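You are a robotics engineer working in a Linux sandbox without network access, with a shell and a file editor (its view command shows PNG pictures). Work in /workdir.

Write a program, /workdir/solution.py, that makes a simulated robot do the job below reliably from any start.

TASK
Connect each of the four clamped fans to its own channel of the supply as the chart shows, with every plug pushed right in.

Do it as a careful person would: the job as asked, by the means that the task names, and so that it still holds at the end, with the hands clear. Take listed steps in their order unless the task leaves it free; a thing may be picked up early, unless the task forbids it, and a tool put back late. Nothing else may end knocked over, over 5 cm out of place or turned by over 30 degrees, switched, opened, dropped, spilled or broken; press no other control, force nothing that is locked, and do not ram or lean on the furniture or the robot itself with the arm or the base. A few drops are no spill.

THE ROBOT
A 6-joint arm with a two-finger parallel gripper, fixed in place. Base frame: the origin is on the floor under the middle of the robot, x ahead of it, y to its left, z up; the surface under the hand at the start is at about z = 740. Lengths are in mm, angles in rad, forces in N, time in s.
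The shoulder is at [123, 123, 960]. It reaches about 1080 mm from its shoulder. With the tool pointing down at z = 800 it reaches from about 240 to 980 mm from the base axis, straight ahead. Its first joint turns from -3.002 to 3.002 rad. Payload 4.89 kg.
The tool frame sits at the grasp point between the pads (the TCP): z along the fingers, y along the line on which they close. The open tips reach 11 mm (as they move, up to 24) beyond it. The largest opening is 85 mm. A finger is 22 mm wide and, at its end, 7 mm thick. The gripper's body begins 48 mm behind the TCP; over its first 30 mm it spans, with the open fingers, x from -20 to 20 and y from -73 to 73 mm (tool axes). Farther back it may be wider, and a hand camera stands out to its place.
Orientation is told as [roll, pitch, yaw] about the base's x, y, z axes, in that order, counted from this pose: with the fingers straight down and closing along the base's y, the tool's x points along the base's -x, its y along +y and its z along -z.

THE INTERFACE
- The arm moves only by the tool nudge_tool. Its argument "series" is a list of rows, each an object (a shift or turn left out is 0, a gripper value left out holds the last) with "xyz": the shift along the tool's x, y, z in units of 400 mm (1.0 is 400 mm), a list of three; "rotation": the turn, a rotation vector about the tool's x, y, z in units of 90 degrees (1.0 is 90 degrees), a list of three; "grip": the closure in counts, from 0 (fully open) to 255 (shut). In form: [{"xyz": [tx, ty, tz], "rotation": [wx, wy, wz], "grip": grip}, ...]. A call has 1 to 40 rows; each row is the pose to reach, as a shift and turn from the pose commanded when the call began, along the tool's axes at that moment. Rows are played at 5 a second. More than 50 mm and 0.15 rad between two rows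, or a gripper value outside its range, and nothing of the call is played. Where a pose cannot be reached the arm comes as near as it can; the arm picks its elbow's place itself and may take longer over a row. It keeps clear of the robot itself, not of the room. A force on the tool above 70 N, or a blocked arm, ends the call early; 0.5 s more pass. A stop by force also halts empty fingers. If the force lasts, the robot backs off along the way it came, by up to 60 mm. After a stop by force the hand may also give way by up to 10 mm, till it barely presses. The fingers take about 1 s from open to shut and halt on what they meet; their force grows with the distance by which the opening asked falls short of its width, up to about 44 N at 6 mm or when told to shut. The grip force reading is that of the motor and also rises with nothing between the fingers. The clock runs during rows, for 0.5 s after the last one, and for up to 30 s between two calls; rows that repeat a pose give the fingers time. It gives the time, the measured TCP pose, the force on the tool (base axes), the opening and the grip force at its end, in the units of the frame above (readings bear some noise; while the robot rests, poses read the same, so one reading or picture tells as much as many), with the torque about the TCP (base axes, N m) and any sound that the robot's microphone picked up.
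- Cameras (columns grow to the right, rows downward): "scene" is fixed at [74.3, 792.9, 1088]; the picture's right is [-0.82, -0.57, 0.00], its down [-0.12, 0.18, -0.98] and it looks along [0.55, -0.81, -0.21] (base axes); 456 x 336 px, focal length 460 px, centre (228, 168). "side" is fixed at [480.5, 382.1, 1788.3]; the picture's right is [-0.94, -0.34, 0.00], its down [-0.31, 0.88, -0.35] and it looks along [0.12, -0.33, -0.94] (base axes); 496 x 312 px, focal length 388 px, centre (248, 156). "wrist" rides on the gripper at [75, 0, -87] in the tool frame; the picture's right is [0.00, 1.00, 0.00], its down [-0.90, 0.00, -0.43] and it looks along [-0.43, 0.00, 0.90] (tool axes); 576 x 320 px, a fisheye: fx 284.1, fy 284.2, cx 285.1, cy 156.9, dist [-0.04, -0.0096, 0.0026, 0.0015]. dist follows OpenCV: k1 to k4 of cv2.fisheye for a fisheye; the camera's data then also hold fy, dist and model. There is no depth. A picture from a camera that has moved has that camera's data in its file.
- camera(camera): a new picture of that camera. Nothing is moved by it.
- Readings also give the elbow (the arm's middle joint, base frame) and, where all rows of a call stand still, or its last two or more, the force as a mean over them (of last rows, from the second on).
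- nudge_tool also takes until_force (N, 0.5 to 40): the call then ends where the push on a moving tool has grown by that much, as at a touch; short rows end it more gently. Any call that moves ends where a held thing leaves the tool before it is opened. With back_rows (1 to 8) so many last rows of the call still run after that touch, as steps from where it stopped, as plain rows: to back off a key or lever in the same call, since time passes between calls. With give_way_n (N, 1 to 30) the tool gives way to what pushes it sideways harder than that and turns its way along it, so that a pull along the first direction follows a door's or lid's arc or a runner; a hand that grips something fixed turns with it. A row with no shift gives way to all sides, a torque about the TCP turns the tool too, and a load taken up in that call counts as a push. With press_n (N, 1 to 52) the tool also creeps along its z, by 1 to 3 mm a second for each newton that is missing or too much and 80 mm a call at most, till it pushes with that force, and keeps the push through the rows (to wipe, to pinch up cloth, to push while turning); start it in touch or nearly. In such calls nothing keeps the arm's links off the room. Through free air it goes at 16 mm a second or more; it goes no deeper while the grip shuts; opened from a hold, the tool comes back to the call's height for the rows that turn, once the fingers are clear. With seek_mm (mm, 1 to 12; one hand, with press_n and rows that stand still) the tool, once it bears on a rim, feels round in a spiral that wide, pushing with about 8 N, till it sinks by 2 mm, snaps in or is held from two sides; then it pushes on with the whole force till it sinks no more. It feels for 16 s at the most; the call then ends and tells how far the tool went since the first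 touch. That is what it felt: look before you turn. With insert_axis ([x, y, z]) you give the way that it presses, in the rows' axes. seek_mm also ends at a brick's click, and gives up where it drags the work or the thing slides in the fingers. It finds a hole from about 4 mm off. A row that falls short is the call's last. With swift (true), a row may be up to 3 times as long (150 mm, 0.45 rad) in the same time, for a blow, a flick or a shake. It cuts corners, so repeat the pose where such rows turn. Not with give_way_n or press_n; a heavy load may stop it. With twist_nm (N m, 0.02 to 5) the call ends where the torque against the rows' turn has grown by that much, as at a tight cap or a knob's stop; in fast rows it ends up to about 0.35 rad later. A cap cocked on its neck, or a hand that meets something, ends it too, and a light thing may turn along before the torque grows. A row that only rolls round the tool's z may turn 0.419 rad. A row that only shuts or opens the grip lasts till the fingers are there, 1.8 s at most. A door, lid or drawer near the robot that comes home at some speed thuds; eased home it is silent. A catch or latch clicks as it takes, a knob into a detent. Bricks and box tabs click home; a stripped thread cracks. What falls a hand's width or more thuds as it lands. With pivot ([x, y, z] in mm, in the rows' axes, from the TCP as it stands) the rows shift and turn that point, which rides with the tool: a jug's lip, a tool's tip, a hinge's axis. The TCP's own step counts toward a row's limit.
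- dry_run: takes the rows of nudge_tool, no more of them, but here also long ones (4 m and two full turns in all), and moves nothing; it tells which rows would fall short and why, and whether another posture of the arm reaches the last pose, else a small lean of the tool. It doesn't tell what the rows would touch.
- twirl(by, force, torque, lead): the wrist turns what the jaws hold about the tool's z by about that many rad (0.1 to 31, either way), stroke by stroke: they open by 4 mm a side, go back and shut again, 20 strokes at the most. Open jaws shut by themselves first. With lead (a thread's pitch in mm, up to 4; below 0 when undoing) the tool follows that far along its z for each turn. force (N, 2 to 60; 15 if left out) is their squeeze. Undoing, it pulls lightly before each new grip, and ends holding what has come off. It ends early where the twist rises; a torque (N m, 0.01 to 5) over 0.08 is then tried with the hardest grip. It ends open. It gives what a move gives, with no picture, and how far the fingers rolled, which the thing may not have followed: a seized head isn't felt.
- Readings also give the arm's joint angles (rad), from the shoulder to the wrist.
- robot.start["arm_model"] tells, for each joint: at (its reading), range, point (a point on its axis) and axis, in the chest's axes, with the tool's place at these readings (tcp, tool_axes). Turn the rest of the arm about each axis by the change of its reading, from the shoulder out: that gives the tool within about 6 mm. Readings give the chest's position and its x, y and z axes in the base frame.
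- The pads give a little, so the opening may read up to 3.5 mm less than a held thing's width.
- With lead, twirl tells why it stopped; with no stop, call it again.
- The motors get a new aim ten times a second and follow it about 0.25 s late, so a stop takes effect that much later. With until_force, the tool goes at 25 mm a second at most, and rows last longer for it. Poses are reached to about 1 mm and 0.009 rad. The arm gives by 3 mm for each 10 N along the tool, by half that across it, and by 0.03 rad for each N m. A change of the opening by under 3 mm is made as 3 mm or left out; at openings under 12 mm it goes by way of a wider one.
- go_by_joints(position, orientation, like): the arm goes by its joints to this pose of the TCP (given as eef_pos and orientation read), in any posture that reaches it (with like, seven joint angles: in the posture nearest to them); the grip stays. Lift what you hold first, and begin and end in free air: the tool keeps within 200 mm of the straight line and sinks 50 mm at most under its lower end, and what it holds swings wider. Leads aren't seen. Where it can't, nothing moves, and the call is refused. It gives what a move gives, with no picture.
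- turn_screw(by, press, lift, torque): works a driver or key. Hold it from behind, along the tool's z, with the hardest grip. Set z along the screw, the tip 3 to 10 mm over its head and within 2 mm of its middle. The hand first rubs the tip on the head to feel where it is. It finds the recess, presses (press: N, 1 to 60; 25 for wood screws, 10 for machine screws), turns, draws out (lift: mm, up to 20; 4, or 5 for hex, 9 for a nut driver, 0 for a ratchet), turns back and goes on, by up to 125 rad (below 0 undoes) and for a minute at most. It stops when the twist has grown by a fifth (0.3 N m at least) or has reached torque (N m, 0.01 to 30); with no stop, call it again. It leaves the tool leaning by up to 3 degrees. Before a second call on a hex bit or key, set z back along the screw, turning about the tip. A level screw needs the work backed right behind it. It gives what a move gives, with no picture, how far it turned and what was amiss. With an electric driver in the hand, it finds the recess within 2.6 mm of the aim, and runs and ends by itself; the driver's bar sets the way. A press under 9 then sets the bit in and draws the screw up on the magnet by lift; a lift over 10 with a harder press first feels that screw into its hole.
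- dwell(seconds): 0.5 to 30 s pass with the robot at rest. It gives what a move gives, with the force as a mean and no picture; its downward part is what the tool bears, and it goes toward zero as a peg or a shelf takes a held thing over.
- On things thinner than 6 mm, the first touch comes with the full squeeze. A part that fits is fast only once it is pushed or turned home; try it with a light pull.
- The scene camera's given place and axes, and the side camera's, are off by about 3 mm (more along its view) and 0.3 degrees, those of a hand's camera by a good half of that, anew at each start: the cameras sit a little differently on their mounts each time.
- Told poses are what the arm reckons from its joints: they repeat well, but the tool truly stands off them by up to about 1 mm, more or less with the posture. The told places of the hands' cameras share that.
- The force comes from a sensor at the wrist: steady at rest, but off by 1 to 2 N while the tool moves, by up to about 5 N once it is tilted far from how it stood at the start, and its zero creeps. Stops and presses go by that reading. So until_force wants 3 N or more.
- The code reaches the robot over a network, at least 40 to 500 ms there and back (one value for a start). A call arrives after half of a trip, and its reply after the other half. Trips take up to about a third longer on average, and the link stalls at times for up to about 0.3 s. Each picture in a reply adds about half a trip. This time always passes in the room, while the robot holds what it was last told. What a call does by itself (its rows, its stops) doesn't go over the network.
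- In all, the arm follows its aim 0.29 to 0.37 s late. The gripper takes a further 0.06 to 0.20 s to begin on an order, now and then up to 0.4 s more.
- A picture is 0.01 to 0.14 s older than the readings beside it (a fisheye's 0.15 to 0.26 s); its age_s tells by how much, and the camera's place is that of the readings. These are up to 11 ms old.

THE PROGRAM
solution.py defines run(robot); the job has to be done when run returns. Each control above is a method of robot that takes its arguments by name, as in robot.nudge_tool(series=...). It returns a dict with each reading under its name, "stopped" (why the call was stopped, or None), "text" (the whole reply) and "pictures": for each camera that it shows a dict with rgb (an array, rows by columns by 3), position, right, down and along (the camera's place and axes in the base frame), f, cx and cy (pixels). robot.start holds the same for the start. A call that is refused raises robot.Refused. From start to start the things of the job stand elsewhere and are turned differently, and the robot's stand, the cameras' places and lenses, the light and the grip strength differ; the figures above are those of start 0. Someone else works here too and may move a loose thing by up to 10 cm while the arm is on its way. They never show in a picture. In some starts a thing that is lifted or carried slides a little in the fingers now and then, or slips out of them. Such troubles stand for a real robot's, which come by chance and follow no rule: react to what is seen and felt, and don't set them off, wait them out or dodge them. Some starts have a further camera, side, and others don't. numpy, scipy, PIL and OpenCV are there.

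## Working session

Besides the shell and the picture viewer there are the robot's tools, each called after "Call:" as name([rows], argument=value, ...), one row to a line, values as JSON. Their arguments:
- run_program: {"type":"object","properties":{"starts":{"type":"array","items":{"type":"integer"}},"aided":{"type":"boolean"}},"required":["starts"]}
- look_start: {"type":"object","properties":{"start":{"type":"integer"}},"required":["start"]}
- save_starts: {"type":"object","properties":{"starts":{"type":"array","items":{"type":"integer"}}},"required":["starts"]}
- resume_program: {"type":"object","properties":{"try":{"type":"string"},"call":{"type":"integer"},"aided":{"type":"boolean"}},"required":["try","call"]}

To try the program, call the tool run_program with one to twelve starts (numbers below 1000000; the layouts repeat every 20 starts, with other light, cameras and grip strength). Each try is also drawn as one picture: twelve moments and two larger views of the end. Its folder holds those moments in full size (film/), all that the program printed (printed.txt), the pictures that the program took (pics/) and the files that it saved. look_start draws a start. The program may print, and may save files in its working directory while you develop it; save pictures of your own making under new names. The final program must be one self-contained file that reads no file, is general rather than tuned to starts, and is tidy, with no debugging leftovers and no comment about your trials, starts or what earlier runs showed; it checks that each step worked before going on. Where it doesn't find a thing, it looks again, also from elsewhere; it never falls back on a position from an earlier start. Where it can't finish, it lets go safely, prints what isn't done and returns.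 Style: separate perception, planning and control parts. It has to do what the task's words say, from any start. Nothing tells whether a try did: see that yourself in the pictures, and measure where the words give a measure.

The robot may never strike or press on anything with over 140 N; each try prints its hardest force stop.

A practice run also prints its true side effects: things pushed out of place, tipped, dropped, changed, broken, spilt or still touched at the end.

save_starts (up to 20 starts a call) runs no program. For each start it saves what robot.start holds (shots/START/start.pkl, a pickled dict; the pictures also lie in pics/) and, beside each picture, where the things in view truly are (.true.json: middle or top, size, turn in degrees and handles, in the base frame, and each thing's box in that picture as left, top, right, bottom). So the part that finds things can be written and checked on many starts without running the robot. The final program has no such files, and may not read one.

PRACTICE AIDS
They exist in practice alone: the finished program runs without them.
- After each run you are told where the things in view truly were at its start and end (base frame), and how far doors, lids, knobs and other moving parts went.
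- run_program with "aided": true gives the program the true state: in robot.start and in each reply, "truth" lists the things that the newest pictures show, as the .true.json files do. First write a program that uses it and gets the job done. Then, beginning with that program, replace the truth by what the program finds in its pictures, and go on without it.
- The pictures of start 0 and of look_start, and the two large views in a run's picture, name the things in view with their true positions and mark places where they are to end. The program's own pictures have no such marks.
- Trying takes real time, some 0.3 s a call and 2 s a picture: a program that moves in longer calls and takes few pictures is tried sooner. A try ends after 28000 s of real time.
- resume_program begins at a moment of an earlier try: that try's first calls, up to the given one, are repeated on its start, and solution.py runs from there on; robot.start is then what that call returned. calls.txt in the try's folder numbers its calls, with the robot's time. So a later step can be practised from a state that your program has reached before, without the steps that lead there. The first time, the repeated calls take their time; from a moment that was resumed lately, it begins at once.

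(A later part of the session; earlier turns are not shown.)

```bash
cd /workdir && wc -l src/*.py dev_tail.py && cat src/a_head.py src/b_view.py src/c_rig.py
```

```text
  127 src/a_head.py
   74 src/b_view.py
  159 src/c_rig.py
  187 src/d_plugs.py
  169 src/e_plan.py
   79 src/g_arm.py
  362 src/h_job.py
   36 dev_tail.py
 1193 total
"""Connects four clamped fans to the supply channels that the chart gives.

Lengths are in mm, angles in rad, forces in N. The rig's own frame has its origin on the
table under the middle of the supply's face, x into the supply, y to the left and z up.
"""
import collections
import functools
import itertools
from dataclasses import dataclass, replace

import cv2
import numpy as np
from scipy import ndimage, optimize
from scipy.spatial.transform import Rotation

# --------------------------------------------------------------------------------------
# Shapes of the things and of the hand
# --------------------------------------------------------------------------------------

X_AXIS, Y_AXIS, UP = np.eye(3)
TABLE_Z = 740.0

SUPPLY_DEPTH, SUPPLY_WIDTH, SUPPLY_TOP = 130.0, 234.0, 88.0
PLATE_FRONT, PLATE_WIDTH = -10.0, 624.0
STRAP_X, STRAP_TOP = 42.0, 72.0
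CHART_LEAN, CHART_FOOT = np.radians(35), np.array([200.0, 0.0, 55.0])
CORD_LENGTH, CORD_RADIUS, BOOT_LENGTH = 390.0, 1.8, 10.0
FINGER_WIDTH, FINGER_TIP = 22.0, 24.0


@dataclass(frozen=True)
class Kind:
    """A kind of plug: its body, its metal tip and the socket that takes it."""
    name: str
    length: float
    width: float
    height: float
    tip_length: float
    tip_width: float
    tip_height: float
    opening: tuple
    socket_z: float

    def __repr__(self): return self.name  #DEV


WIDE = Kind("wide", 27.0, 16.5, 11.0, 10.0, 12.0, 4.5, (13.7, 6.0), 45.6)
SMALL = Kind("small", 25.0, 12.8, 9.0, 7.0, 8.3, 2.5, (10.0, 4.0), 54.2)


@dataclass(frozen=True)
class Socket:
    name: str
    kind: Kind
    y: float

    @property
    def spot(self):
        return np.array([0.0, self.y, self.kind.socket_z])

    @property
    def tail(self):
        """Where the cord leaves a plug that sits in this socket."""
        return self.spot - (self.kind.length + BOOT_LENGTH) * X_AXIS


@dataclass(frozen=True)
class Plug:
    """A loose plug in the rig's frame: its body's middle, the way it points, how clearly it showed."""
    kind: Kind
    x: float
    y: float
    yaw: float
    score: float = 0.0

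    def point(self, ahead=0.0, left=0.0, up=0.0):
        return (np.array([self.x, self.y, up]) + ahead * heading(self.yaw)
                + left * heading(self.yaw + np.pi / 2))

    @property
    def tail(self):
        """Where the cord leaves the plug."""
        return self.point(-self.kind.length / 2 - BOOT_LENGTH, up=self.kind.height / 2)

    def moved(self, ahead=0.0, left=0.0, turn=0.0):
        x, y, _ = self.point(ahead, left)
        return replace(self, x=float(x), y=float(y), yaw=self.yaw + turn)

    def distance(self, other):
        return float(np.hypot(self.x - other.x, self.y - other.y))


CHANNELS = tuple(Socket(f"channel {n}", WIDE, 126.0 - 36.0 * n) for n in range(1, 7))
FANS = tuple(Socket(f"fan {n} from the left", SMALL, y)
             for n, y in enumerate((255.0, 170.0, -170.0, -255.0), 1))


def heading(angle):
    return np.array([np.cos(angle), np.sin(angle), 0.0])


def wrap(angle):
    return (angle + np.pi) % (2 * np.pi) - np.pi


def tool_axes(yaw=0.0, lean=0.0):
    """The tool's axes with the fingers down, swung forward by lean, then turned by yaw."""
    return Rotation.from_euler("xyz", [0.0, -lean, yaw]).as_matrix() @ np.diag([-1.0, 1.0, -1.0])


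@dataclass(frozen=True)
class Frame:
    """An upright frame on the table."""
    x: float
    y: float
    yaw: float

    @property
    def axes(self):
        return np.column_stack([heading(self.yaw), heading(self.yaw + np.pi / 2), UP])

    def to_base(self, points):
        return np.asarray(points, float) @ self.axes.T + [self.x, self.y, TABLE_Z]

    def from_base(self, points):
        return (np.asarray(points, float) - [self.x, self.y, TABLE_Z]) @ self.axes


# --------------------------------------------------------------------------------------
# Perception: the hand camera
# --------------------------------------------------------------------------------------

FINGER_ROW = 180
SOLID, LIGHT, DARK, SEEN = range(4)


class View:
    """A fisheye picture together with the place it was taken from."""

    def __init__(self, picture, mount=np.zeros(6)):
        """mount: the camera's shift and turn off its told pose, in its own axes."""
        self.rgb = np.asarray(picture["rgb"], np.float32)
        self.grey = self.rgb.mean(axis=2)
        u, _, vt = np.linalg.svd([picture["right"], picture["down"], picture["along"]])
        self.told = np.array(picture["position"], float), u @ vt
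        self.remount(mount)
        self.focal = np.array([picture["f"], picture.get("fy", picture["f"])], float)
        self.centre = np.array([picture["cx"], picture["cy"]], float)
        self.bend = np.append(np.asarray(picture["dist"], float)[::-1], 1.0)

    def remount(self, mount):
        origin, axes = self.told
        self.origin = origin + mount[:3] @ axes
        self.axes = Rotation.from_rotvec(mount[3:]).as_matrix() @ axes

    def project(self, points):
        local = (np.asarray(points, float) - self.origin) @ self.axes.T
        radius = np.hypot(local[..., 0], local[..., 1]) + 1e-9
        angle = np.arctan2(radius, local[..., 2])
        scale = angle * np.polyval(self.bend, angle ** 2) / radius
        return local[..., :2] * scale[..., None] * self.focal + self.centre

    def rays(self, pixels):
        offset = (np.asarray(pixels, float) - self.centre) / self.focal
        bent = np.linalg.norm(offset, axis=-1, keepdims=True) + 1e-9
        angle = bent
        for _ in range(8):
            angle = bent / np.polyval(self.bend, angle ** 2)
        return np.concatenate([offset * np.sin(angle) / bent, np.cos(angle)], axis=-1) @ self.axes

    def on_plane(self, pixels, point, normal):
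        """Where the pixels' rays meet the plane through the point."""
        rays = self.rays(pixels)
        return self.origin + rays * (((point - self.origin) @ normal) / (rays @ normal))[..., None]

    def sample(self, image, points):
        """The values of an image of this view at a two-dimensional array of points."""
        pixels = self.project(points).astype(np.float32)
        return cv2.remap(image, pixels[..., 0], pixels[..., 1], cv2.INTER_LINEAR)

    def layers(self):
        """For each pixel of a view of the table, from 0 to 1: SOLID, LIGHT, DARK and SEEN."""
        red, green = self.rgb[..., 0], self.rgb[..., 1]
        tint = (green - red) / (green + red + 10)
        middle = np.s_[50:FINGER_ROW, 150:-150]
        table = tint[middle] >= np.percentile(tint[middle], 30)
        gain = red / np.median(red[middle][table])
        solid = np.clip(2.0 * (0.8 - tint / np.median(tint[middle][table])), 0, 1)
        light = np.clip((gain - 1.4) / 1.4, 0, 1)
        dark = solid * np.clip((2.0 - gain) / 0.6, 0, 1)
        rows, columns = np.indices(red.shape)
        seen = (rows < FINGER_ROW) & (np.hypot(columns - self.centre[0], rows - self.centre[1]) < 270)
        return np.dstack([solid, light, dark, seen]).astype(np.float32)


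def lattice(origin, row_axis, rows, column_axis, columns):
    """Points on a plane, at the given distances along its two axes."""
    return (np.asarray(origin, float) + np.asarray(rows)[:, None, None] * np.asarray(row_axis)
            + np.asarray(columns)[None, :, None] * np.asarray(column_axis))


# --------------------------------------------------------------------------------------
# Perception: the supply, the sockets and the chart
# --------------------------------------------------------------------------------------

def supply_top_pattern(step):
    """The white top of the supply with its vents and numbers; rows run along the rig's x."""
    x, y = np.meshgrid(np.arange(0, SUPPLY_DEPTH, 0.5), np.arange(0, SUPPLY_WIDTH, 0.5)
                       - SUPPLY_WIDTH / 2, indexing="ij")
    vents = (x > 60) & (x < 117) & (abs(y) < 104) & (abs(y % 11.6 - 5.8) < 2.3)
    numbers = (x > 7) & (x < 33) & (abs(y) < 108) & (abs(y % 36 - 18) < 6)
    pattern = (1 - 0.9 * vents - 0.6 * numbers).astype(np.float32)
    return cv2.resize(cv2.GaussianBlur(pattern, (0, 0), 3), None, fx=0.5 / step, fy=0.5 / step,
                      interpolation=cv2.INTER_AREA)


def find_supply(view):
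    """The rig's frame, roughly, from the pattern on the supply's top; None if it isn't seen."""
    step = 2.0
    pattern = supply_top_pattern(step)
    span = np.arange(-440, 440, step)
    middle = view.on_plane(view.centre, (TABLE_Z + SUPPLY_TOP) * UP, UP)
    dither = (np.indices((len(span), len(span))).sum(axis=0) % 2 * 4).astype(np.float32)
    best_score, best = 0.55, None
    for yaw in np.radians(np.arange(-40, 41, 2)):
        points = lattice(middle, heading(yaw), span, heading(yaw + np.pi / 2), span)
        top = view.sample(view.grey, points)
        fine = top - cv2.GaussianBlur(top, (0, 0), 12) + dither
        _, score, _, (column, row) = cv2.minMaxLoc(
            cv2.matchTemplate(fine, pattern, cv2.TM_CCOEFF_NORMED))
        if score > best_score:
            corner = points[row, column] - step / 2 * (heading(yaw) + heading(yaw + np.pi / 2))
            front = corner + SUPPLY_WIDTH / 2 * heading(yaw + np.pi / 2)
            best_score, best = score, Frame(float(front[0]), float(front[1]), float(yaw))
    log("supply", best, best_score)
    return best


def find_opening(view, rig, spot, size, reach):
    """The middle of a socket's dark opening within reach of a spot on the rig's face, or None."""
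    step, margin = 0.25, 2.5
    across, upward = (np.arange(-half, half + step / 2, step) for half in np.divide(size, 2) + margin)
    pattern = (np.clip(2 * (abs(upward) - size[1] / 2) + 0.5, 0, 1)[:, None]
               + np.clip(2 * (abs(across) - size[0] / 2) + 0.5, 0, 1)).clip(0, 1).astype(np.float32)
    pattern = cv2.GaussianBlur(pattern, (0, 0), 2, borderType=cv2.BORDER_REPLICATE)
    rows, columns = (np.arange(axis[0] - far, axis[-1] + far + step / 2, step)
                     for axis, far in zip((upward, across), reach[::-1]))
    face = view.sample(view.grey, rig.to_base(lattice(spot, UP, rows, Y_AXIS, columns)))
    face = face + np.indices(face.shape).sum(axis=0) % 2
    match = cv2.matchTemplate(face.astype(np.float32), pattern, cv2.TM_CCOEFF_NORMED)
    _, score, _, (column, row) = cv2.minMaxLoc(match)
    if score < 0.72 or not (0 < row < match.shape[0] - 1 and 0 < column < match.shape[1] - 1):
        return None
    row, column = row + peak_offset(match[row - 1:row + 2, column]), \
        column + peak_offset(match[row, column - 1:column + 2])
    return rig.to_base(spot + [0, column * step - reach[0], row * step - reach[1]])


def peak_offset(values):
    """Where a parabola through three values has its top, counted from the middle one."""
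    return float(0.5 * (values[0] - values[2]) / (values[0] - 2 * values[1] + values[2] - 1e-9))


def fit_rig(views, rough):
    """The rig's frame and the camera's mount that best explain the sockets seen, or None."""
    sightings = []
    for view, socket in itertools.product(views, CHANNELS + FANS):
        place = rough.to_base(socket.spot)
        sight = place - view.origin
        distance = np.linalg.norm(sight)
        if sight @ heading(rough.yaw) > 0.4 * distance and distance < 330 \
                and 10 < view.project(place)[1] < FINGER_ROW:
            found = find_opening(view, rough, socket.spot, socket.kind.opening, (9, 9))
            if found is not None:
                sightings.append((view, socket, view.project(found)))
    if len({socket for _, socket, _ in sightings}) < 8:
        return None

    def unpack(values):
        return (Frame(rough.x + values[0], rough.y + values[1], rough.yaw + values[2] / 1000),
                values[3:] * [1, 1, 1, 0.001, 0.001, 0.001])

    def misses(values):
        rig, mount = unpack(values)
        for view in views:
            view.remount(mount)
        seen = [view.project(rig.to_base(socket.spot)) - pixel for view, socket, pixel in sightings]
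        return np.append(np.ravel(seen) / 0.3, values[3:] / [1.5, 1.5, 2.5, 3, 3, 3])

    fit = optimize.least_squares(misses, np.zeros(9), loss="soft_l1")
    log("rig", len(sightings), fit.x, np.median(abs(fit.fun)))
    return unpack(fit.x) if np.median(abs(misses(fit.x))) < 3 else None


def glyph(ink):
    """The largest mark in a patch, cut out and brought to a standard size, or None."""
    ink = ink - np.percentile(ink, 20)
    count, labels, stats, _ = cv2.connectedComponentsWithStats(np.uint8(ink > 0.5 * np.percentile(ink, 97)))
    if count < 2:
        return None
    left, top, width, height, _ = stats[1 + np.argmax(stats[1:, cv2.CC_STAT_AREA])]
    patch = cv2.getRectSubPix(ink.astype(np.float32), (int(0.75 * height) + 1, int(height)),
                              (left + width / 2 - 0.5, top + height / 2 - 0.5))
    patch = cv2.GaussianBlur(cv2.resize(patch, (24, 32), interpolation=cv2.INTER_AREA), (0, 0), 1)
    patch = patch - patch.mean()
    return patch / (np.linalg.norm(patch) + 1e-9)


def hue(colour, white):
    """A colour's direction round the colour circle, judged against a white beside it."""
    red, green, blue = colour / white
    tint = complex(red - (green + blue) / 2, (green - blue) * np.sqrt(3) / 2)
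    return tint / (abs(tint) + 1e-9)


def median_colour(view, points):
    return np.median(view.sample(view.rgb, points).reshape(-1, 3), axis=0)


def read_chart(chart_view, rig_view, rig):
    """Each fan's channel, or None if the chart can't be read for sure.

    The chart's numbers are compared with those on the supply, its colours with the fans' straps.
    """
    numbers = [glyph(-rig_view.sample(rig_view.grey, rig.to_base(lattice(
        [0, channel.y, 75], -UP, np.arange(-12, 14, 0.5), -Y_AXIS, np.arange(-13, 13, 0.5)))))
        for channel in CHANNELS]
    near = np.arange(-4.0, 5.0)
    white = median_colour(rig_view, rig.to_base(lattice([45, 0, SUPPLY_TOP], X_AXIS, near, Y_AXIS, 20 * near)))
    straps = [hue(median_colour(rig_view, rig.to_base(lattice(
        [STRAP_X, fan.y, STRAP_TOP], X_AXIS, near, Y_AXIS, 2 * near))), white) for fan in FANS]

    slope = np.array([np.sin(CHART_LEAN), 0, np.cos(CHART_LEAN)])
    points = rig.to_base(lattice(CHART_FOOT, slope, np.arange(200, -20, -1.0), Y_AXIS, np.arange(280, -280, -1.0)))
    sheet = chart_view.sample(chart_view.rgb, points)
    grey = sheet.mean(axis=2)
    dark = ndimage.binary_fill_holes(ndimage.binary_closing(grey < 0.6 * np.median(grey), iterations=3))
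    _, _, stats, _ = cv2.connectedComponentsWithStats(np.uint8(ndimage.binary_opening(dark, iterations=4)))
    entries = []
    for left, top, width, height, area in stats[1:]:
        if 38 < width < 62 and 36 < height < 60 and area > 0.8 * width * height:
            rows, columns = np.indices(grey.shape)
            radius = np.hypot(rows - (top - 1.43 * height), columns - (left + width / 2)) / width
            if (radius < 0.4).any():
                tint = hue(np.median(sheet[abs(radius - 0.28) < 0.07], axis=0),
                           np.median(sheet[abs(radius - 0.65) < 0.1], axis=0))
                entries.append((tint, glyph(grey[top + 3:top + height - 3, left + 5:left + width - 5])))
    if len(entries) != len(FANS) or any(g is None for g in numbers + [g for _, g in entries]):
        return None
    likeness = np.array([[np.sum(mark * number) for number in numbers] for _, mark in entries])
    unlike = np.array([[abs(strap - tint) for tint, _ in entries] for strap in straps])
    _, entry_of_fan = optimize.linear_sum_assignment(unlike)
    channels = likeness.argmax(axis=1)[entry_of_fan]
    log("chart", channels + 1, likeness.max(axis=1), np.sort(likeness)[:, -2], unlike[range(4), entry_of_fan], np.sort(unlike)[:, 1])
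    if len(set(channels)) < len(FANS) or likeness.max(axis=1).min() < 0.6 \
            or unlike[range(len(FANS)), entry_of_fan].max() > 0.7:
        return None
    return {fan: CHANNELS[index] for fan, index in zip(FANS, channels)}
```

```bash
cd /workdir && cat src/d_plugs.py
```

```text
# --------------------------------------------------------------------------------------
# Perception: the plugs and cords on the table
# --------------------------------------------------------------------------------------

RAISED = 14.0


class Scene:
    """The table in front of the rig, as one or more views show it."""

    def __init__(self, views, rig):
        self.views, self.rig = views, rig

    def blend(self, points):
        """The layers at points of the rig's frame; views that are nearer count for more."""
        points = self.rig.to_base(points)
        total, weights = 0.0, 0.0
        for view in self.views:
            layers = view.sample(view.layers, points)
            weight = layers[..., SEEN:] * (300 / np.linalg.norm(points - view.origin, axis=-1, keepdims=True)) ** 4
            total, weights = total + weight * layers, weights + weight
        return (total / (weights + 1e-6)).astype(np.float32)

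    def filled(self, points):
        """How surely something is at each point: no view may show bare table behind it."""
        points = self.rig.to_base(points)
        sights = [view.sample(view.layers, points) for view in self.views]
        return np.min([np.maximum(sight[..., SOLID], 1 - sight[..., SEEN]) for sight in sights], axis=0)

    def clutter(self, points, floor=RAISED):
        """Over points on the table: whether something lies there, and whether a cord hangs above."""
        raised = [self.filled(points + z * UP) * (z >= floor) for z in np.arange(RAISED, 58, 2)]
        return self.filled(points + CORD_RADIUS * UP) > 0.6, np.max(raised, axis=0) > 0.6

    def holds_plug(self, socket):
        """Whether a cord comes out of the socket."""
        near = [self.filled(lattice(socket.tail + z * UP, X_AXIS, np.arange(-14.0, 1, 2), Y_AXIS, np.arange(-9.0, 10)))
                for z in np.arange(-8, 5, 2)]
        share = np.mean(np.max(near, axis=(0, 2)) > 0.6)
        if share < 1: log("holds", socket.name, share)
        return share > 0.5

    def cord_map(self):
        """A function that tells for places on the table how well they lie on a cord."""
        corner = np.array([-450.0, -550.0])
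        points = lattice([*corner, CORD_RADIUS], X_AXIS, np.arange(500.0), Y_AXIS, np.arange(1100.0))
        ridge = cv2.GaussianBlur(self.blend(points)[..., LIGHT], (0, 0), 1)
        ridge = ridge / np.maximum(ndimage.maximum_filter(ridge, 5), 0.4)
        return lambda places: ndimage.map_coordinates(ridge, (places - corner).T, order=1)


@functools.cache
def plug_pattern(kind, yaw, step):
    """Weights for the layers round a plug, by layer; rows run along the rig's x."""
    span = np.arange(-round(36 / step), round(36 / step) + 1) * step
    points = lattice(np.zeros(3), X_AXIS, span, Y_AXIS, span)
    ahead, aside = points @ heading(yaw), abs(points @ heading(yaw + np.pi / 2))

    def patch(back, front, inner, outer):
        inside = (np.clip(np.minimum(ahead - back, front - ahead) / step + 0.5, 0, 1)
                  * np.clip(np.minimum(aside - inner, outer - aside) / step + 0.5, 0, 1))
        return inside / inside.sum()

    end, side, tip = kind.length / 2, kind.width / 2, kind.length / 2 + kind.tip_length
    pattern = np.zeros((3,) + ahead.shape, np.float32)
    pattern[DARK if kind is WIDE else LIGHT] = patch(-end, end, -9, side) - 0.6 * patch(-end, end, side, side + 5)
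    pattern[SOLID] = (0.2 * patch(end, tip, -9, kind.tip_width / 2) - 0.2 * patch(tip, tip + 5, -9, side)
                      - 0.2 * patch(-end - 8, -end, 4, side + 1))
    pattern[LIGHT] += 0.3 * patch(-end - 20, -end, -9, 2) - 0.2 * patch(tip, tip + 12, -9, 3)
    return pattern


def find_plugs(scene, kind, xs, ys, yaws):
    """The places on a grid where a plug of this kind seems to lie, best first."""
    step = float(xs[1] - xs[0])
    layers = scene.blend(lattice([0, 0, 0.6 * kind.height], X_AXIS, xs, Y_AXIS, ys))
    best, best_yaw = np.full(layers.shape[:2], -1.0), np.zeros(layers.shape[:2])
    for yaw in yaws:
        score = sum(cv2.filter2D(layers[..., layer], -1, weights, borderType=cv2.BORDER_CONSTANT)
                    for layer, weights in enumerate(plug_pattern(kind, float(yaw), step)))
        best_yaw[score > best] = wrap(yaw)
        best = np.maximum(best, score)
    best[np.ix_(xs > PLATE_FRONT, abs(ys) < PLATE_WIDTH / 2 + 12)] = -1
    found = []
    for row, column in sorted(np.argwhere((best > 0.55) & (best == ndimage.maximum_filter(best, 5))).tolist(),
                              key=lambda cell: -best[tuple(cell)]):
        plug = Plug(kind, float(xs[row]), float(ys[column]), float(best_yaw[row, column]), float(best[row, column]))
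        if all(plug.distance(other) > 13 for other in found):
            found.append(plug)
    return found


def find_all_plugs(scene, kind):
    return find_plugs(scene, kind, np.arange(-310, 40, 1.5), np.arange(-500, 500, 1.5),
                      np.radians(np.arange(-180, 180, 6)))


def find_plug_again(scene, plug):
    """A plug's exact place from a close view, or None if it no longer lies where it did."""
    span = np.arange(-46, 46, 0.5)
    yaws = np.radians(round(np.degrees(plug.yaw)) + np.arange(-20, 21, 2))
    found = find_plugs(scene, plug.kind, plug.x + span, plug.y + span, yaws)
    return next((other for other in found if other.distance(plug) < 9), None)


def follow_cord(scene, plug, limit):
    """Smooth paths along the cords from a plug's tail, step by step.

    Yields the length so far and the paths' ends, directions and costs, best first.
    """
    step, turns = 3.0, np.linspace(-0.24, 0.24, 9)
    places, ways, costs = plug.tail[None, :2], np.array([plug.yaw + np.pi]), np.zeros(1)
    for length in np.arange(step, limit, step):
        ways = (ways[:, None] + turns).ravel()
        places = np.repeat(places, len(turns), axis=0) + step * np.column_stack([np.cos(ways), np.sin(ways)])
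        costs = (costs[:, None] + 10 * turns ** 2).ravel() + 1 - scene.cord_map(places)
        order = np.argsort(costs)
        cells = np.round(np.column_stack([places, 10 * ways])[order]) @ [1e6, 1e3, 1]
        keep = order[np.sort(np.unique(cells, return_index=True)[1])[:2500]]
        places, ways, costs = places[keep], ways[keep], costs[keep]
        yield length, places, ways, costs


def link_costs(scene, start, ends):
    """How badly a cord of the right length fits the pictures from one plug to each of the others."""
    tails, yaws = np.array([end.tail[:2] for end in ends]), np.array([end.yaw for end in ends])
    best = np.full(len(ends), 60.0)
    for length, places, ways, costs in follow_cord(scene, start, 1.15 * CORD_LENGTH):
        misfit = (np.sum((places[:, None] - tails) ** 2, axis=2) / 9 + (wrap(ways[:, None] - yaws) / 0.4) ** 2
                  + ((length - CORD_LENGTH) / 10) ** 2)
        best = np.minimum(best, (costs[:, None] + misfit).min(axis=0))
    return best


def find_leads(scene):
    """The loose leads as (wide plug, small plug), paired by their cords; None if that fails.

    Where cords run together and leave two readings, the one with more alike leads is taken.
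    """
    wides, smalls = (find_all_plugs(scene, kind)[:len(FANS)] for kind in (WIDE, SMALL))
    if min(len(wides), len(smalls)) < len(FANS):
        return None
    costs = np.array([link_costs(scene, wide, smalls) for wide in wides])

    def total(order):
        spans = [wide.distance(smalls[index]) for wide, index in zip(wides, order)]
        return costs[range(len(wides)), order].sum() + min(np.std(spans) / 3, 8)

    order = min(itertools.permutations(range(len(smalls))), key=total)
    log("pairs", order, costs[range(len(wides)), order], np.sort([total(o) for o in itertools.permutations(range(4))])[:2])
    if costs[range(len(wides)), order].max() > 40:
        return None
    return [[wide, smalls[index]] for wide, index in zip(wides, order)]


def match_plugs(known, found):
    """For each plug known from before, the one found now that it has become, or None."""
    lost = 2.6
    costs = np.full((len(known), len(found) + len(known)), lost)
    for (row, before), (column, now) in itertools.product(enumerate(known), enumerate(found)):
        costs[row, column] = 0.5 * np.log1p(before.distance(now) / 5) + 4 * max(0, 1.0 - now.score)
    _, columns = optimize.linear_sum_assignment(costs)
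    return [found[column] if column < len(found) else None for column in columns]


def find_tip(view, guess, forward, kind):
    """The end of a held plug's tip against the table, on the level of a guess; None if not clear."""
    step = 0.25
    along, across = np.arange(-16, 14, step), np.linspace(-0.3, 0.3, 7) * kind.tip_width
    strip = view.sample(view.layers, lattice(guess, forward, along, np.cross(UP, forward), across))
    solid = np.median(strip[..., SOLID], axis=1)
    run = int(2.5 / step)
    for index in range(run, len(along) - run):
        if solid[index] < 0.6 and solid[index:index + run].mean() < 0.35:
            return guess + along[index] * forward if solid[:index].mean() > 0.85 else None
    return None


def find_midline(view, position, axes):
    """How far along the tool's y the shut fingers show, seen against bare table."""
    across = np.arange(-16, 16.1, 0.2)
    points = lattice(position + axes @ [FINGER_WIDTH / 2, 0, FINGER_TIP], axes[:, 2], np.arange(-9.0, -4), axes[:, 1], across)
    profile = ndimage.gaussian_filter1d(np.median(view.sample(view.rgb[..., 0], points), axis=0), 2, order=1)
    return float(across[np.argmax(profile * (across < -3))] + across[np.argmin(profile * (across > 3))]) / 2
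```

```bash
cd /workdir && cat src/e_plan.py src/g_arm.py
```

```text
# --------------------------------------------------------------------------------------
# Planning: which plug goes next, and how the fingers get to it
#
# A lead is a pair of ends, wide and small; an end is a loose Plug or the Socket it sits in.
# A pose of the hand over the table is given as a Plug, too: the place and way of the fingers.
# --------------------------------------------------------------------------------------

GRASP_BACK, SIDE_ROOM = 2.5, 6.5
RIG_FRONT = np.array([[0.0, y, z] for y in np.arange(-280.0, 281, 5) for z in (50.0, 85.0 if abs(y) < 120 else 70.0)]
                     + [[PLATE_FRONT, y, 3.0] for y in np.arange(-310.0, 311, 5)])


def clearance(points, pose):
    """Each point's level distance from the hand and its camera, with the fingers on the table."""
    offset = points - pose.point()
    ahead, aside, height = offset @ heading(pose.yaw), offset @ heading(pose.yaw + np.pi / 2), points[:, 2]
    beyond = np.array([abs(ahead) - np.interp(height, [40, 45, 70], [11, 13, 15]),
                       abs(aside) - np.interp(height, [10, 38, 44, 85], [22, 27, 48, 65])])
    hand = np.linalg.norm(np.maximum(beyond, 0), axis=0) + np.minimum(beyond.max(axis=0), 0)
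    return np.where(height > 65, np.minimum(hand, np.hypot(ahead + 85, aside) - 40), hand)


def risk(distance, spread):
    return 0.5 - 0.5 * np.tanh(distance / spread)


def bump_risk(pose, ends):
    """The risk that the hand meets the rig or a plug that sits in it."""
    bodies = [end.spot + [-back, side, 5] for end in ends if isinstance(end, Socket)
              for back in (5, 15, end.kind.length + 3) for side in (-8, 8)]
    return float(risk(clearance(np.vstack([RIG_FRONT, *bodies]), pose).min() - 2, 3))


@functools.cache
def grasp_pose(plug):
    """Where the fingers take a plug. Near the rig they come askew and turn it as they shut."""
    poses = [plug.moved(-GRASP_BACK, turn=turn) for turn in np.linspace(-0.45, 0.45, 7)]
    return min(poses, key=lambda pose: bump_risk(pose, ()) + (pose.yaw - plug.yaw) ** 2)


def swung(plug, socket):
    """A loose plug as its stiff cord will turn it, once the other end sits in the socket."""
    span = plug.y - socket.y
    return replace(plug, yaw=float(np.sign(span) * min(abs(span) - 130, 250) / 200))


@functools.cache
def cord_course(lead):
    """Points on the cord of a lead with a seated end, and their distances along it from a socket."""
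    first, last = (end.tail for end in lead)
    out, back = (X_AXIS if isinstance(end, Socket) else heading(end.yaw) for end in lead)
    t = np.linspace(0, 1, 60)[:, None]
    for reach in np.arange(20, 300, 8):
        points = ((1 - t) ** 3 * first + 3 * (1 - t) ** 2 * t * (first - reach * out)
                  + 3 * (1 - t) * t ** 2 * (last - reach * back) + t ** 3 * last)
        run = np.append(0, np.cumsum(np.linalg.norm(np.diff(points, axis=0), axis=1)))
        if run[-1] > CORD_LENGTH - 10:
            break
    runs = run, run[-1] - run
    points[:, 2] = np.max([end.tail[2] * np.cos(np.minimum(far / 150, 1) * np.pi / 2)
                           for end, far in zip(lead, runs)], axis=0)
    return points, np.min([far for end, far in zip(lead, runs) if isinstance(end, Socket)], axis=0)


@functools.cache
def hindrance(plug, lead):
    """How much a lead's seated plugs and their arching cord are in the way of taking a plug."""
    if not any(isinstance(end, Socket) for end in lead):
        return 0.0
    points, far = cord_course(lead)
    weight = np.where(points[:, 2] > 8, 1.0, 0.6) * (far < (200 if plug in lead else 280))
    pose = grasp_pose(plug)
    return float(np.max(weight * risk(clearance(points, pose), 3.5 + 0.07 * far))) + bump_risk(pose, lead)


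def carry_cost(plug, other, socket):
    """Short ways are better, and such as neither drag the other end nor put a loop in the cord."""
    dragged = max(0.0, abs(socket.y - other.y) - 300) / 100 if isinstance(other, Plug) else 0.0
    return abs(socket.y - plug.y) / 2000 + dragged + 0.15 * ((plug.y - other.y) * (socket.y - other.y) < 0)


def plan_next(leads, chart, handicaps):
    """The first step of the order of work that keeps cords best off the plugs still to be taken.

    handicaps gives the plugs that may be taken now, each with an extra cost for doing so.
    A step is (the lead's index, the end's index, the socket).
    """
    links = [(channel, fan) for fan, channel in chart.items()]

    def steps(state):
        used = set(itertools.chain(*state))
        unused = [link for link in links if used.isdisjoint(link)]
        for (index, lead), side in itertools.product(enumerate(state), (0, 1)):
            plug, other = lead[side], lead[1 - side]
            if isinstance(plug, Socket):
                continue
            taking = sum(hindrance(plug, each) for each in state) + 3 * (grasp_pose(plug).yaw - plug.yaw) ** 2
            for link in [link for link in links if other in link] or unused:
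                socket = link[side]
                ends = socket, swung(other, socket) if isinstance(other, Plug) else other
                after = state[:index] + (ends[::-1] if side else ends,) + state[index + 1:]
                yield taking + carry_cost(plug, other, socket) + rest(after), plug, (index, side, socket)

    @functools.cache
    def rest(state):
        return min((cost for cost, _, _ in steps(state)), default=0.0)

    options = [(cost + handicaps[plug], step) for cost, plug, step in steps(tuple(map(tuple, leads))) if plug in handicaps]
    log("plan", [(round(c, 2), s[0], s[1], s[2].y) for c, s in sorted(options, key=lambda o: o[0])[:4]])
    return min(options, key=lambda option: option[0])[1]


def plan_landings(scene, plug, ends):
    """Where the open fingers may come down to reach a plug, as (cost, ahead, left), best first.

    From a landing beside the plug they slide over to it, and so push cords out of the way.
    """
    pose, side = grasp_pose(plug), plug.kind.width / 2
    along, across = np.arange(-66.0, 67, 1.5), np.arange(-81.0, 82, 1.5)
    points = lattice(pose.point(), heading(pose.yaw), along, heading(pose.yaw + np.pi / 2), across)
    lengthwise = (points - plug.point()) @ heading(plug.yaw)
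    aside = abs((points - plug.point()) @ heading(plug.yaw + np.pi / 2))
    on_body = abs(lengthwise) < plug.kind.length / 2 + 14
    own = np.where(on_body, side + 3, np.where(lengthwise < 0, 7, 0)) - aside
    low, raised = scene.clutter(points, floor=np.where(own > 0, 8 + 2.5 * own, 0))
    low &= own <= 0

    def share(cells, ahead, left, margin):
        inside = cells[np.ix_(abs(along - ahead) < FINGER_WIDTH / 2 + margin,
                              abs(across - left) < side + SIDE_ROOM + 7 + margin)]
        return min(1.0, inside.sum() / 20)

    landings = []
    for ahead, left in [(0, 0), (18, 0), (32, 0), (48, 0), (-18, 0), (-32, 0), (-48, 0),
                        (0, 15), (0, 30), (0, 48), (0, -15), (0, -30), (0, -48)]:
        detour = 0.0 if ahead == left == 0 else 0.1 + abs(ahead) / 600 + 0.03 * (ahead < 0) + abs(left) / 300
        landings.append((detour + share(raised, ahead, left, 3) + 0.3 * share(low, ahead, 0, 1)
                         + 2 * bump_risk(pose.moved(ahead, left), ends), ahead, left))
    return sorted(landings)


def plan_pinch(scene, plug, ends):
    """A pose on a plug's cord where the fingers have room to take it instead of the plug."""
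    options = []
    for length, places, ways, _ in itertools.islice(follow_cord(scene, plug, 130), 5, None, 3):
        pose = Plug(plug.kind, *map(float, places[0]), float(wrap(ways[0] + np.pi)))
        hand = pose if abs(pose.yaw) < np.pi / 2 else replace(pose, yaw=float(wrap(pose.yaw + np.pi)))
        across = np.arange(-21.0, 22, 1.5)
        low, raised = scene.clutter(lattice(pose.point(), heading(pose.yaw), np.arange(-13.0, 14, 1.5),
                                            heading(pose.yaw + np.pi / 2), across))
        options.append((2 * bump_risk(hand, ends) + min(1, raised.sum() / 20)
                        + 0.5 * min(1, low[:, abs(across) > 6].sum() / 20) + length / 300, pose, hand))
    log("pinch", [round(o[0], 2) for o in options])
    return min(options, key=lambda option: option[0])[1:]


def plan_free_spot(scene, near, other=None):
    """A clear place on the table close to a point, within the cord's reach of the other end."""
    xs, ys = np.arange(-280.0, -50, 2), np.arange(-400.0, 401, 2)
    points = lattice(np.zeros(3), X_AXIS, xs, Y_AXIS, ys)
    low, raised = scene.clutter(points)
    room = ndimage.distance_transform_edt(~(low | raised), sampling=2)
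    cost = np.maximum(0, 45 - room) + np.linalg.norm((points - near)[..., :2], axis=2) / 15
    cost += 100 * ((points[..., 0] < -225) | (points[..., 0] > -90))
    if other is not None:
        cost += np.maximum(0, np.linalg.norm(points - other.tail, axis=2) - 0.7 * CORD_LENGTH)
    return points[np.unravel_index(np.argmin(cost), cost.shape)]

# --------------------------------------------------------------------------------------
# Control: the arm
# --------------------------------------------------------------------------------------

SHUT, WIDE_OPEN = 0.0, 85.0
GRIP_GAPS = (0.0, 11.2, 18.3, 25.1, 35.3, 52.4, 85.0)
GRIP_COUNTS = (255, 220, 200, 180, 150, 100, 0)


class Arm:
    """Moves the tool along straight lines and keeps track of the commanded pose."""

    def __init__(self, robot):
        self.robot = robot
        self.reading = robot.start
        self.aim, self.aim_axes = self.position, self.axes
        self.grip = 0
        self.mount = np.zeros(6)

    @property
    def position(self):
        return np.array(self.reading["eef_pos"], float)

    @property
    def axes(self):
        turn = Rotation.from_euler("xyz", self.reading["orientation"])
        return turn.as_matrix() @ tool_axes()

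    @property
    def gap(self):
        return float(self.reading["finger_gap"])

    @property
    def force(self):
        return np.array(self.reading["force"], float)

    def heard(self, sound):
        return sound in str(self.reading.get("heard", ""))

    def look(self):
        return View(self.robot.camera(camera="wrist")["pictures"]["wrist"], self.mount)

    def move(self, position, axes=None, gap=None, step=45.0, settle=1, **stops):
        """Goes straight to a pose; returns whether it got there without being stopped."""
        position = np.array(position, float)
        axes = self.aim_axes if axes is None else axes
        if gap is not None:
            self.grip = int(round(np.interp(gap, GRIP_GAPS, GRIP_COUNTS)))
        shift = self.aim_axes.T @ (position - self.aim)
        turn = Rotation.from_matrix(self.aim_axes.T @ axes).as_rotvec()
        count = int(max(1, np.ceil(np.linalg.norm(shift) / step), np.ceil(np.linalg.norm(turn) / 0.13)))
        count = min(count, 40 - settle)
        rows = [{"xyz": (shift * k / count / 400).tolist(),
                 "rotation": (turn * k / count / (np.pi / 2)).tolist(),
                 "grip": self.grip} for k in range(1, count + 1)]
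        self.reading = self.robot.nudge_tool(series=rows + rows[-1:] * settle, **stops)
        stopped = bool(self.reading["stopped"])
        if stopped:
            line = (position - self.aim) / (np.linalg.norm(position - self.aim) + 1e-9)
            position = self.aim + line * (line @ (self.position - self.aim))
        self.aim, self.aim_axes = position, axes
        if stopped or np.linalg.norm(self.force) < 4:
            self._catch_up(0.0 if stopped else np.interp(np.linalg.norm(shift), [4, 8, 30], [0, 0.5, 1]))
        return not stopped

    def _catch_up(self, share):
        """Moves the reckoned pose toward the measured one, so that the next move makes up the error."""
        error = self.position - self.aim
        self.aim = self.aim + error * (1.0 if np.linalg.norm(error) > 2.5 else share)
        if Rotation.from_matrix(self.axes.T @ self.aim_axes).magnitude() > 0.025:
            self.aim_axes = self.axes

    def shift(self, by, **options):
        return self.move(self.aim + by, **options)

    def set_gap(self, gap):
        self.move(self.aim, gap=gap, settle=2)
```

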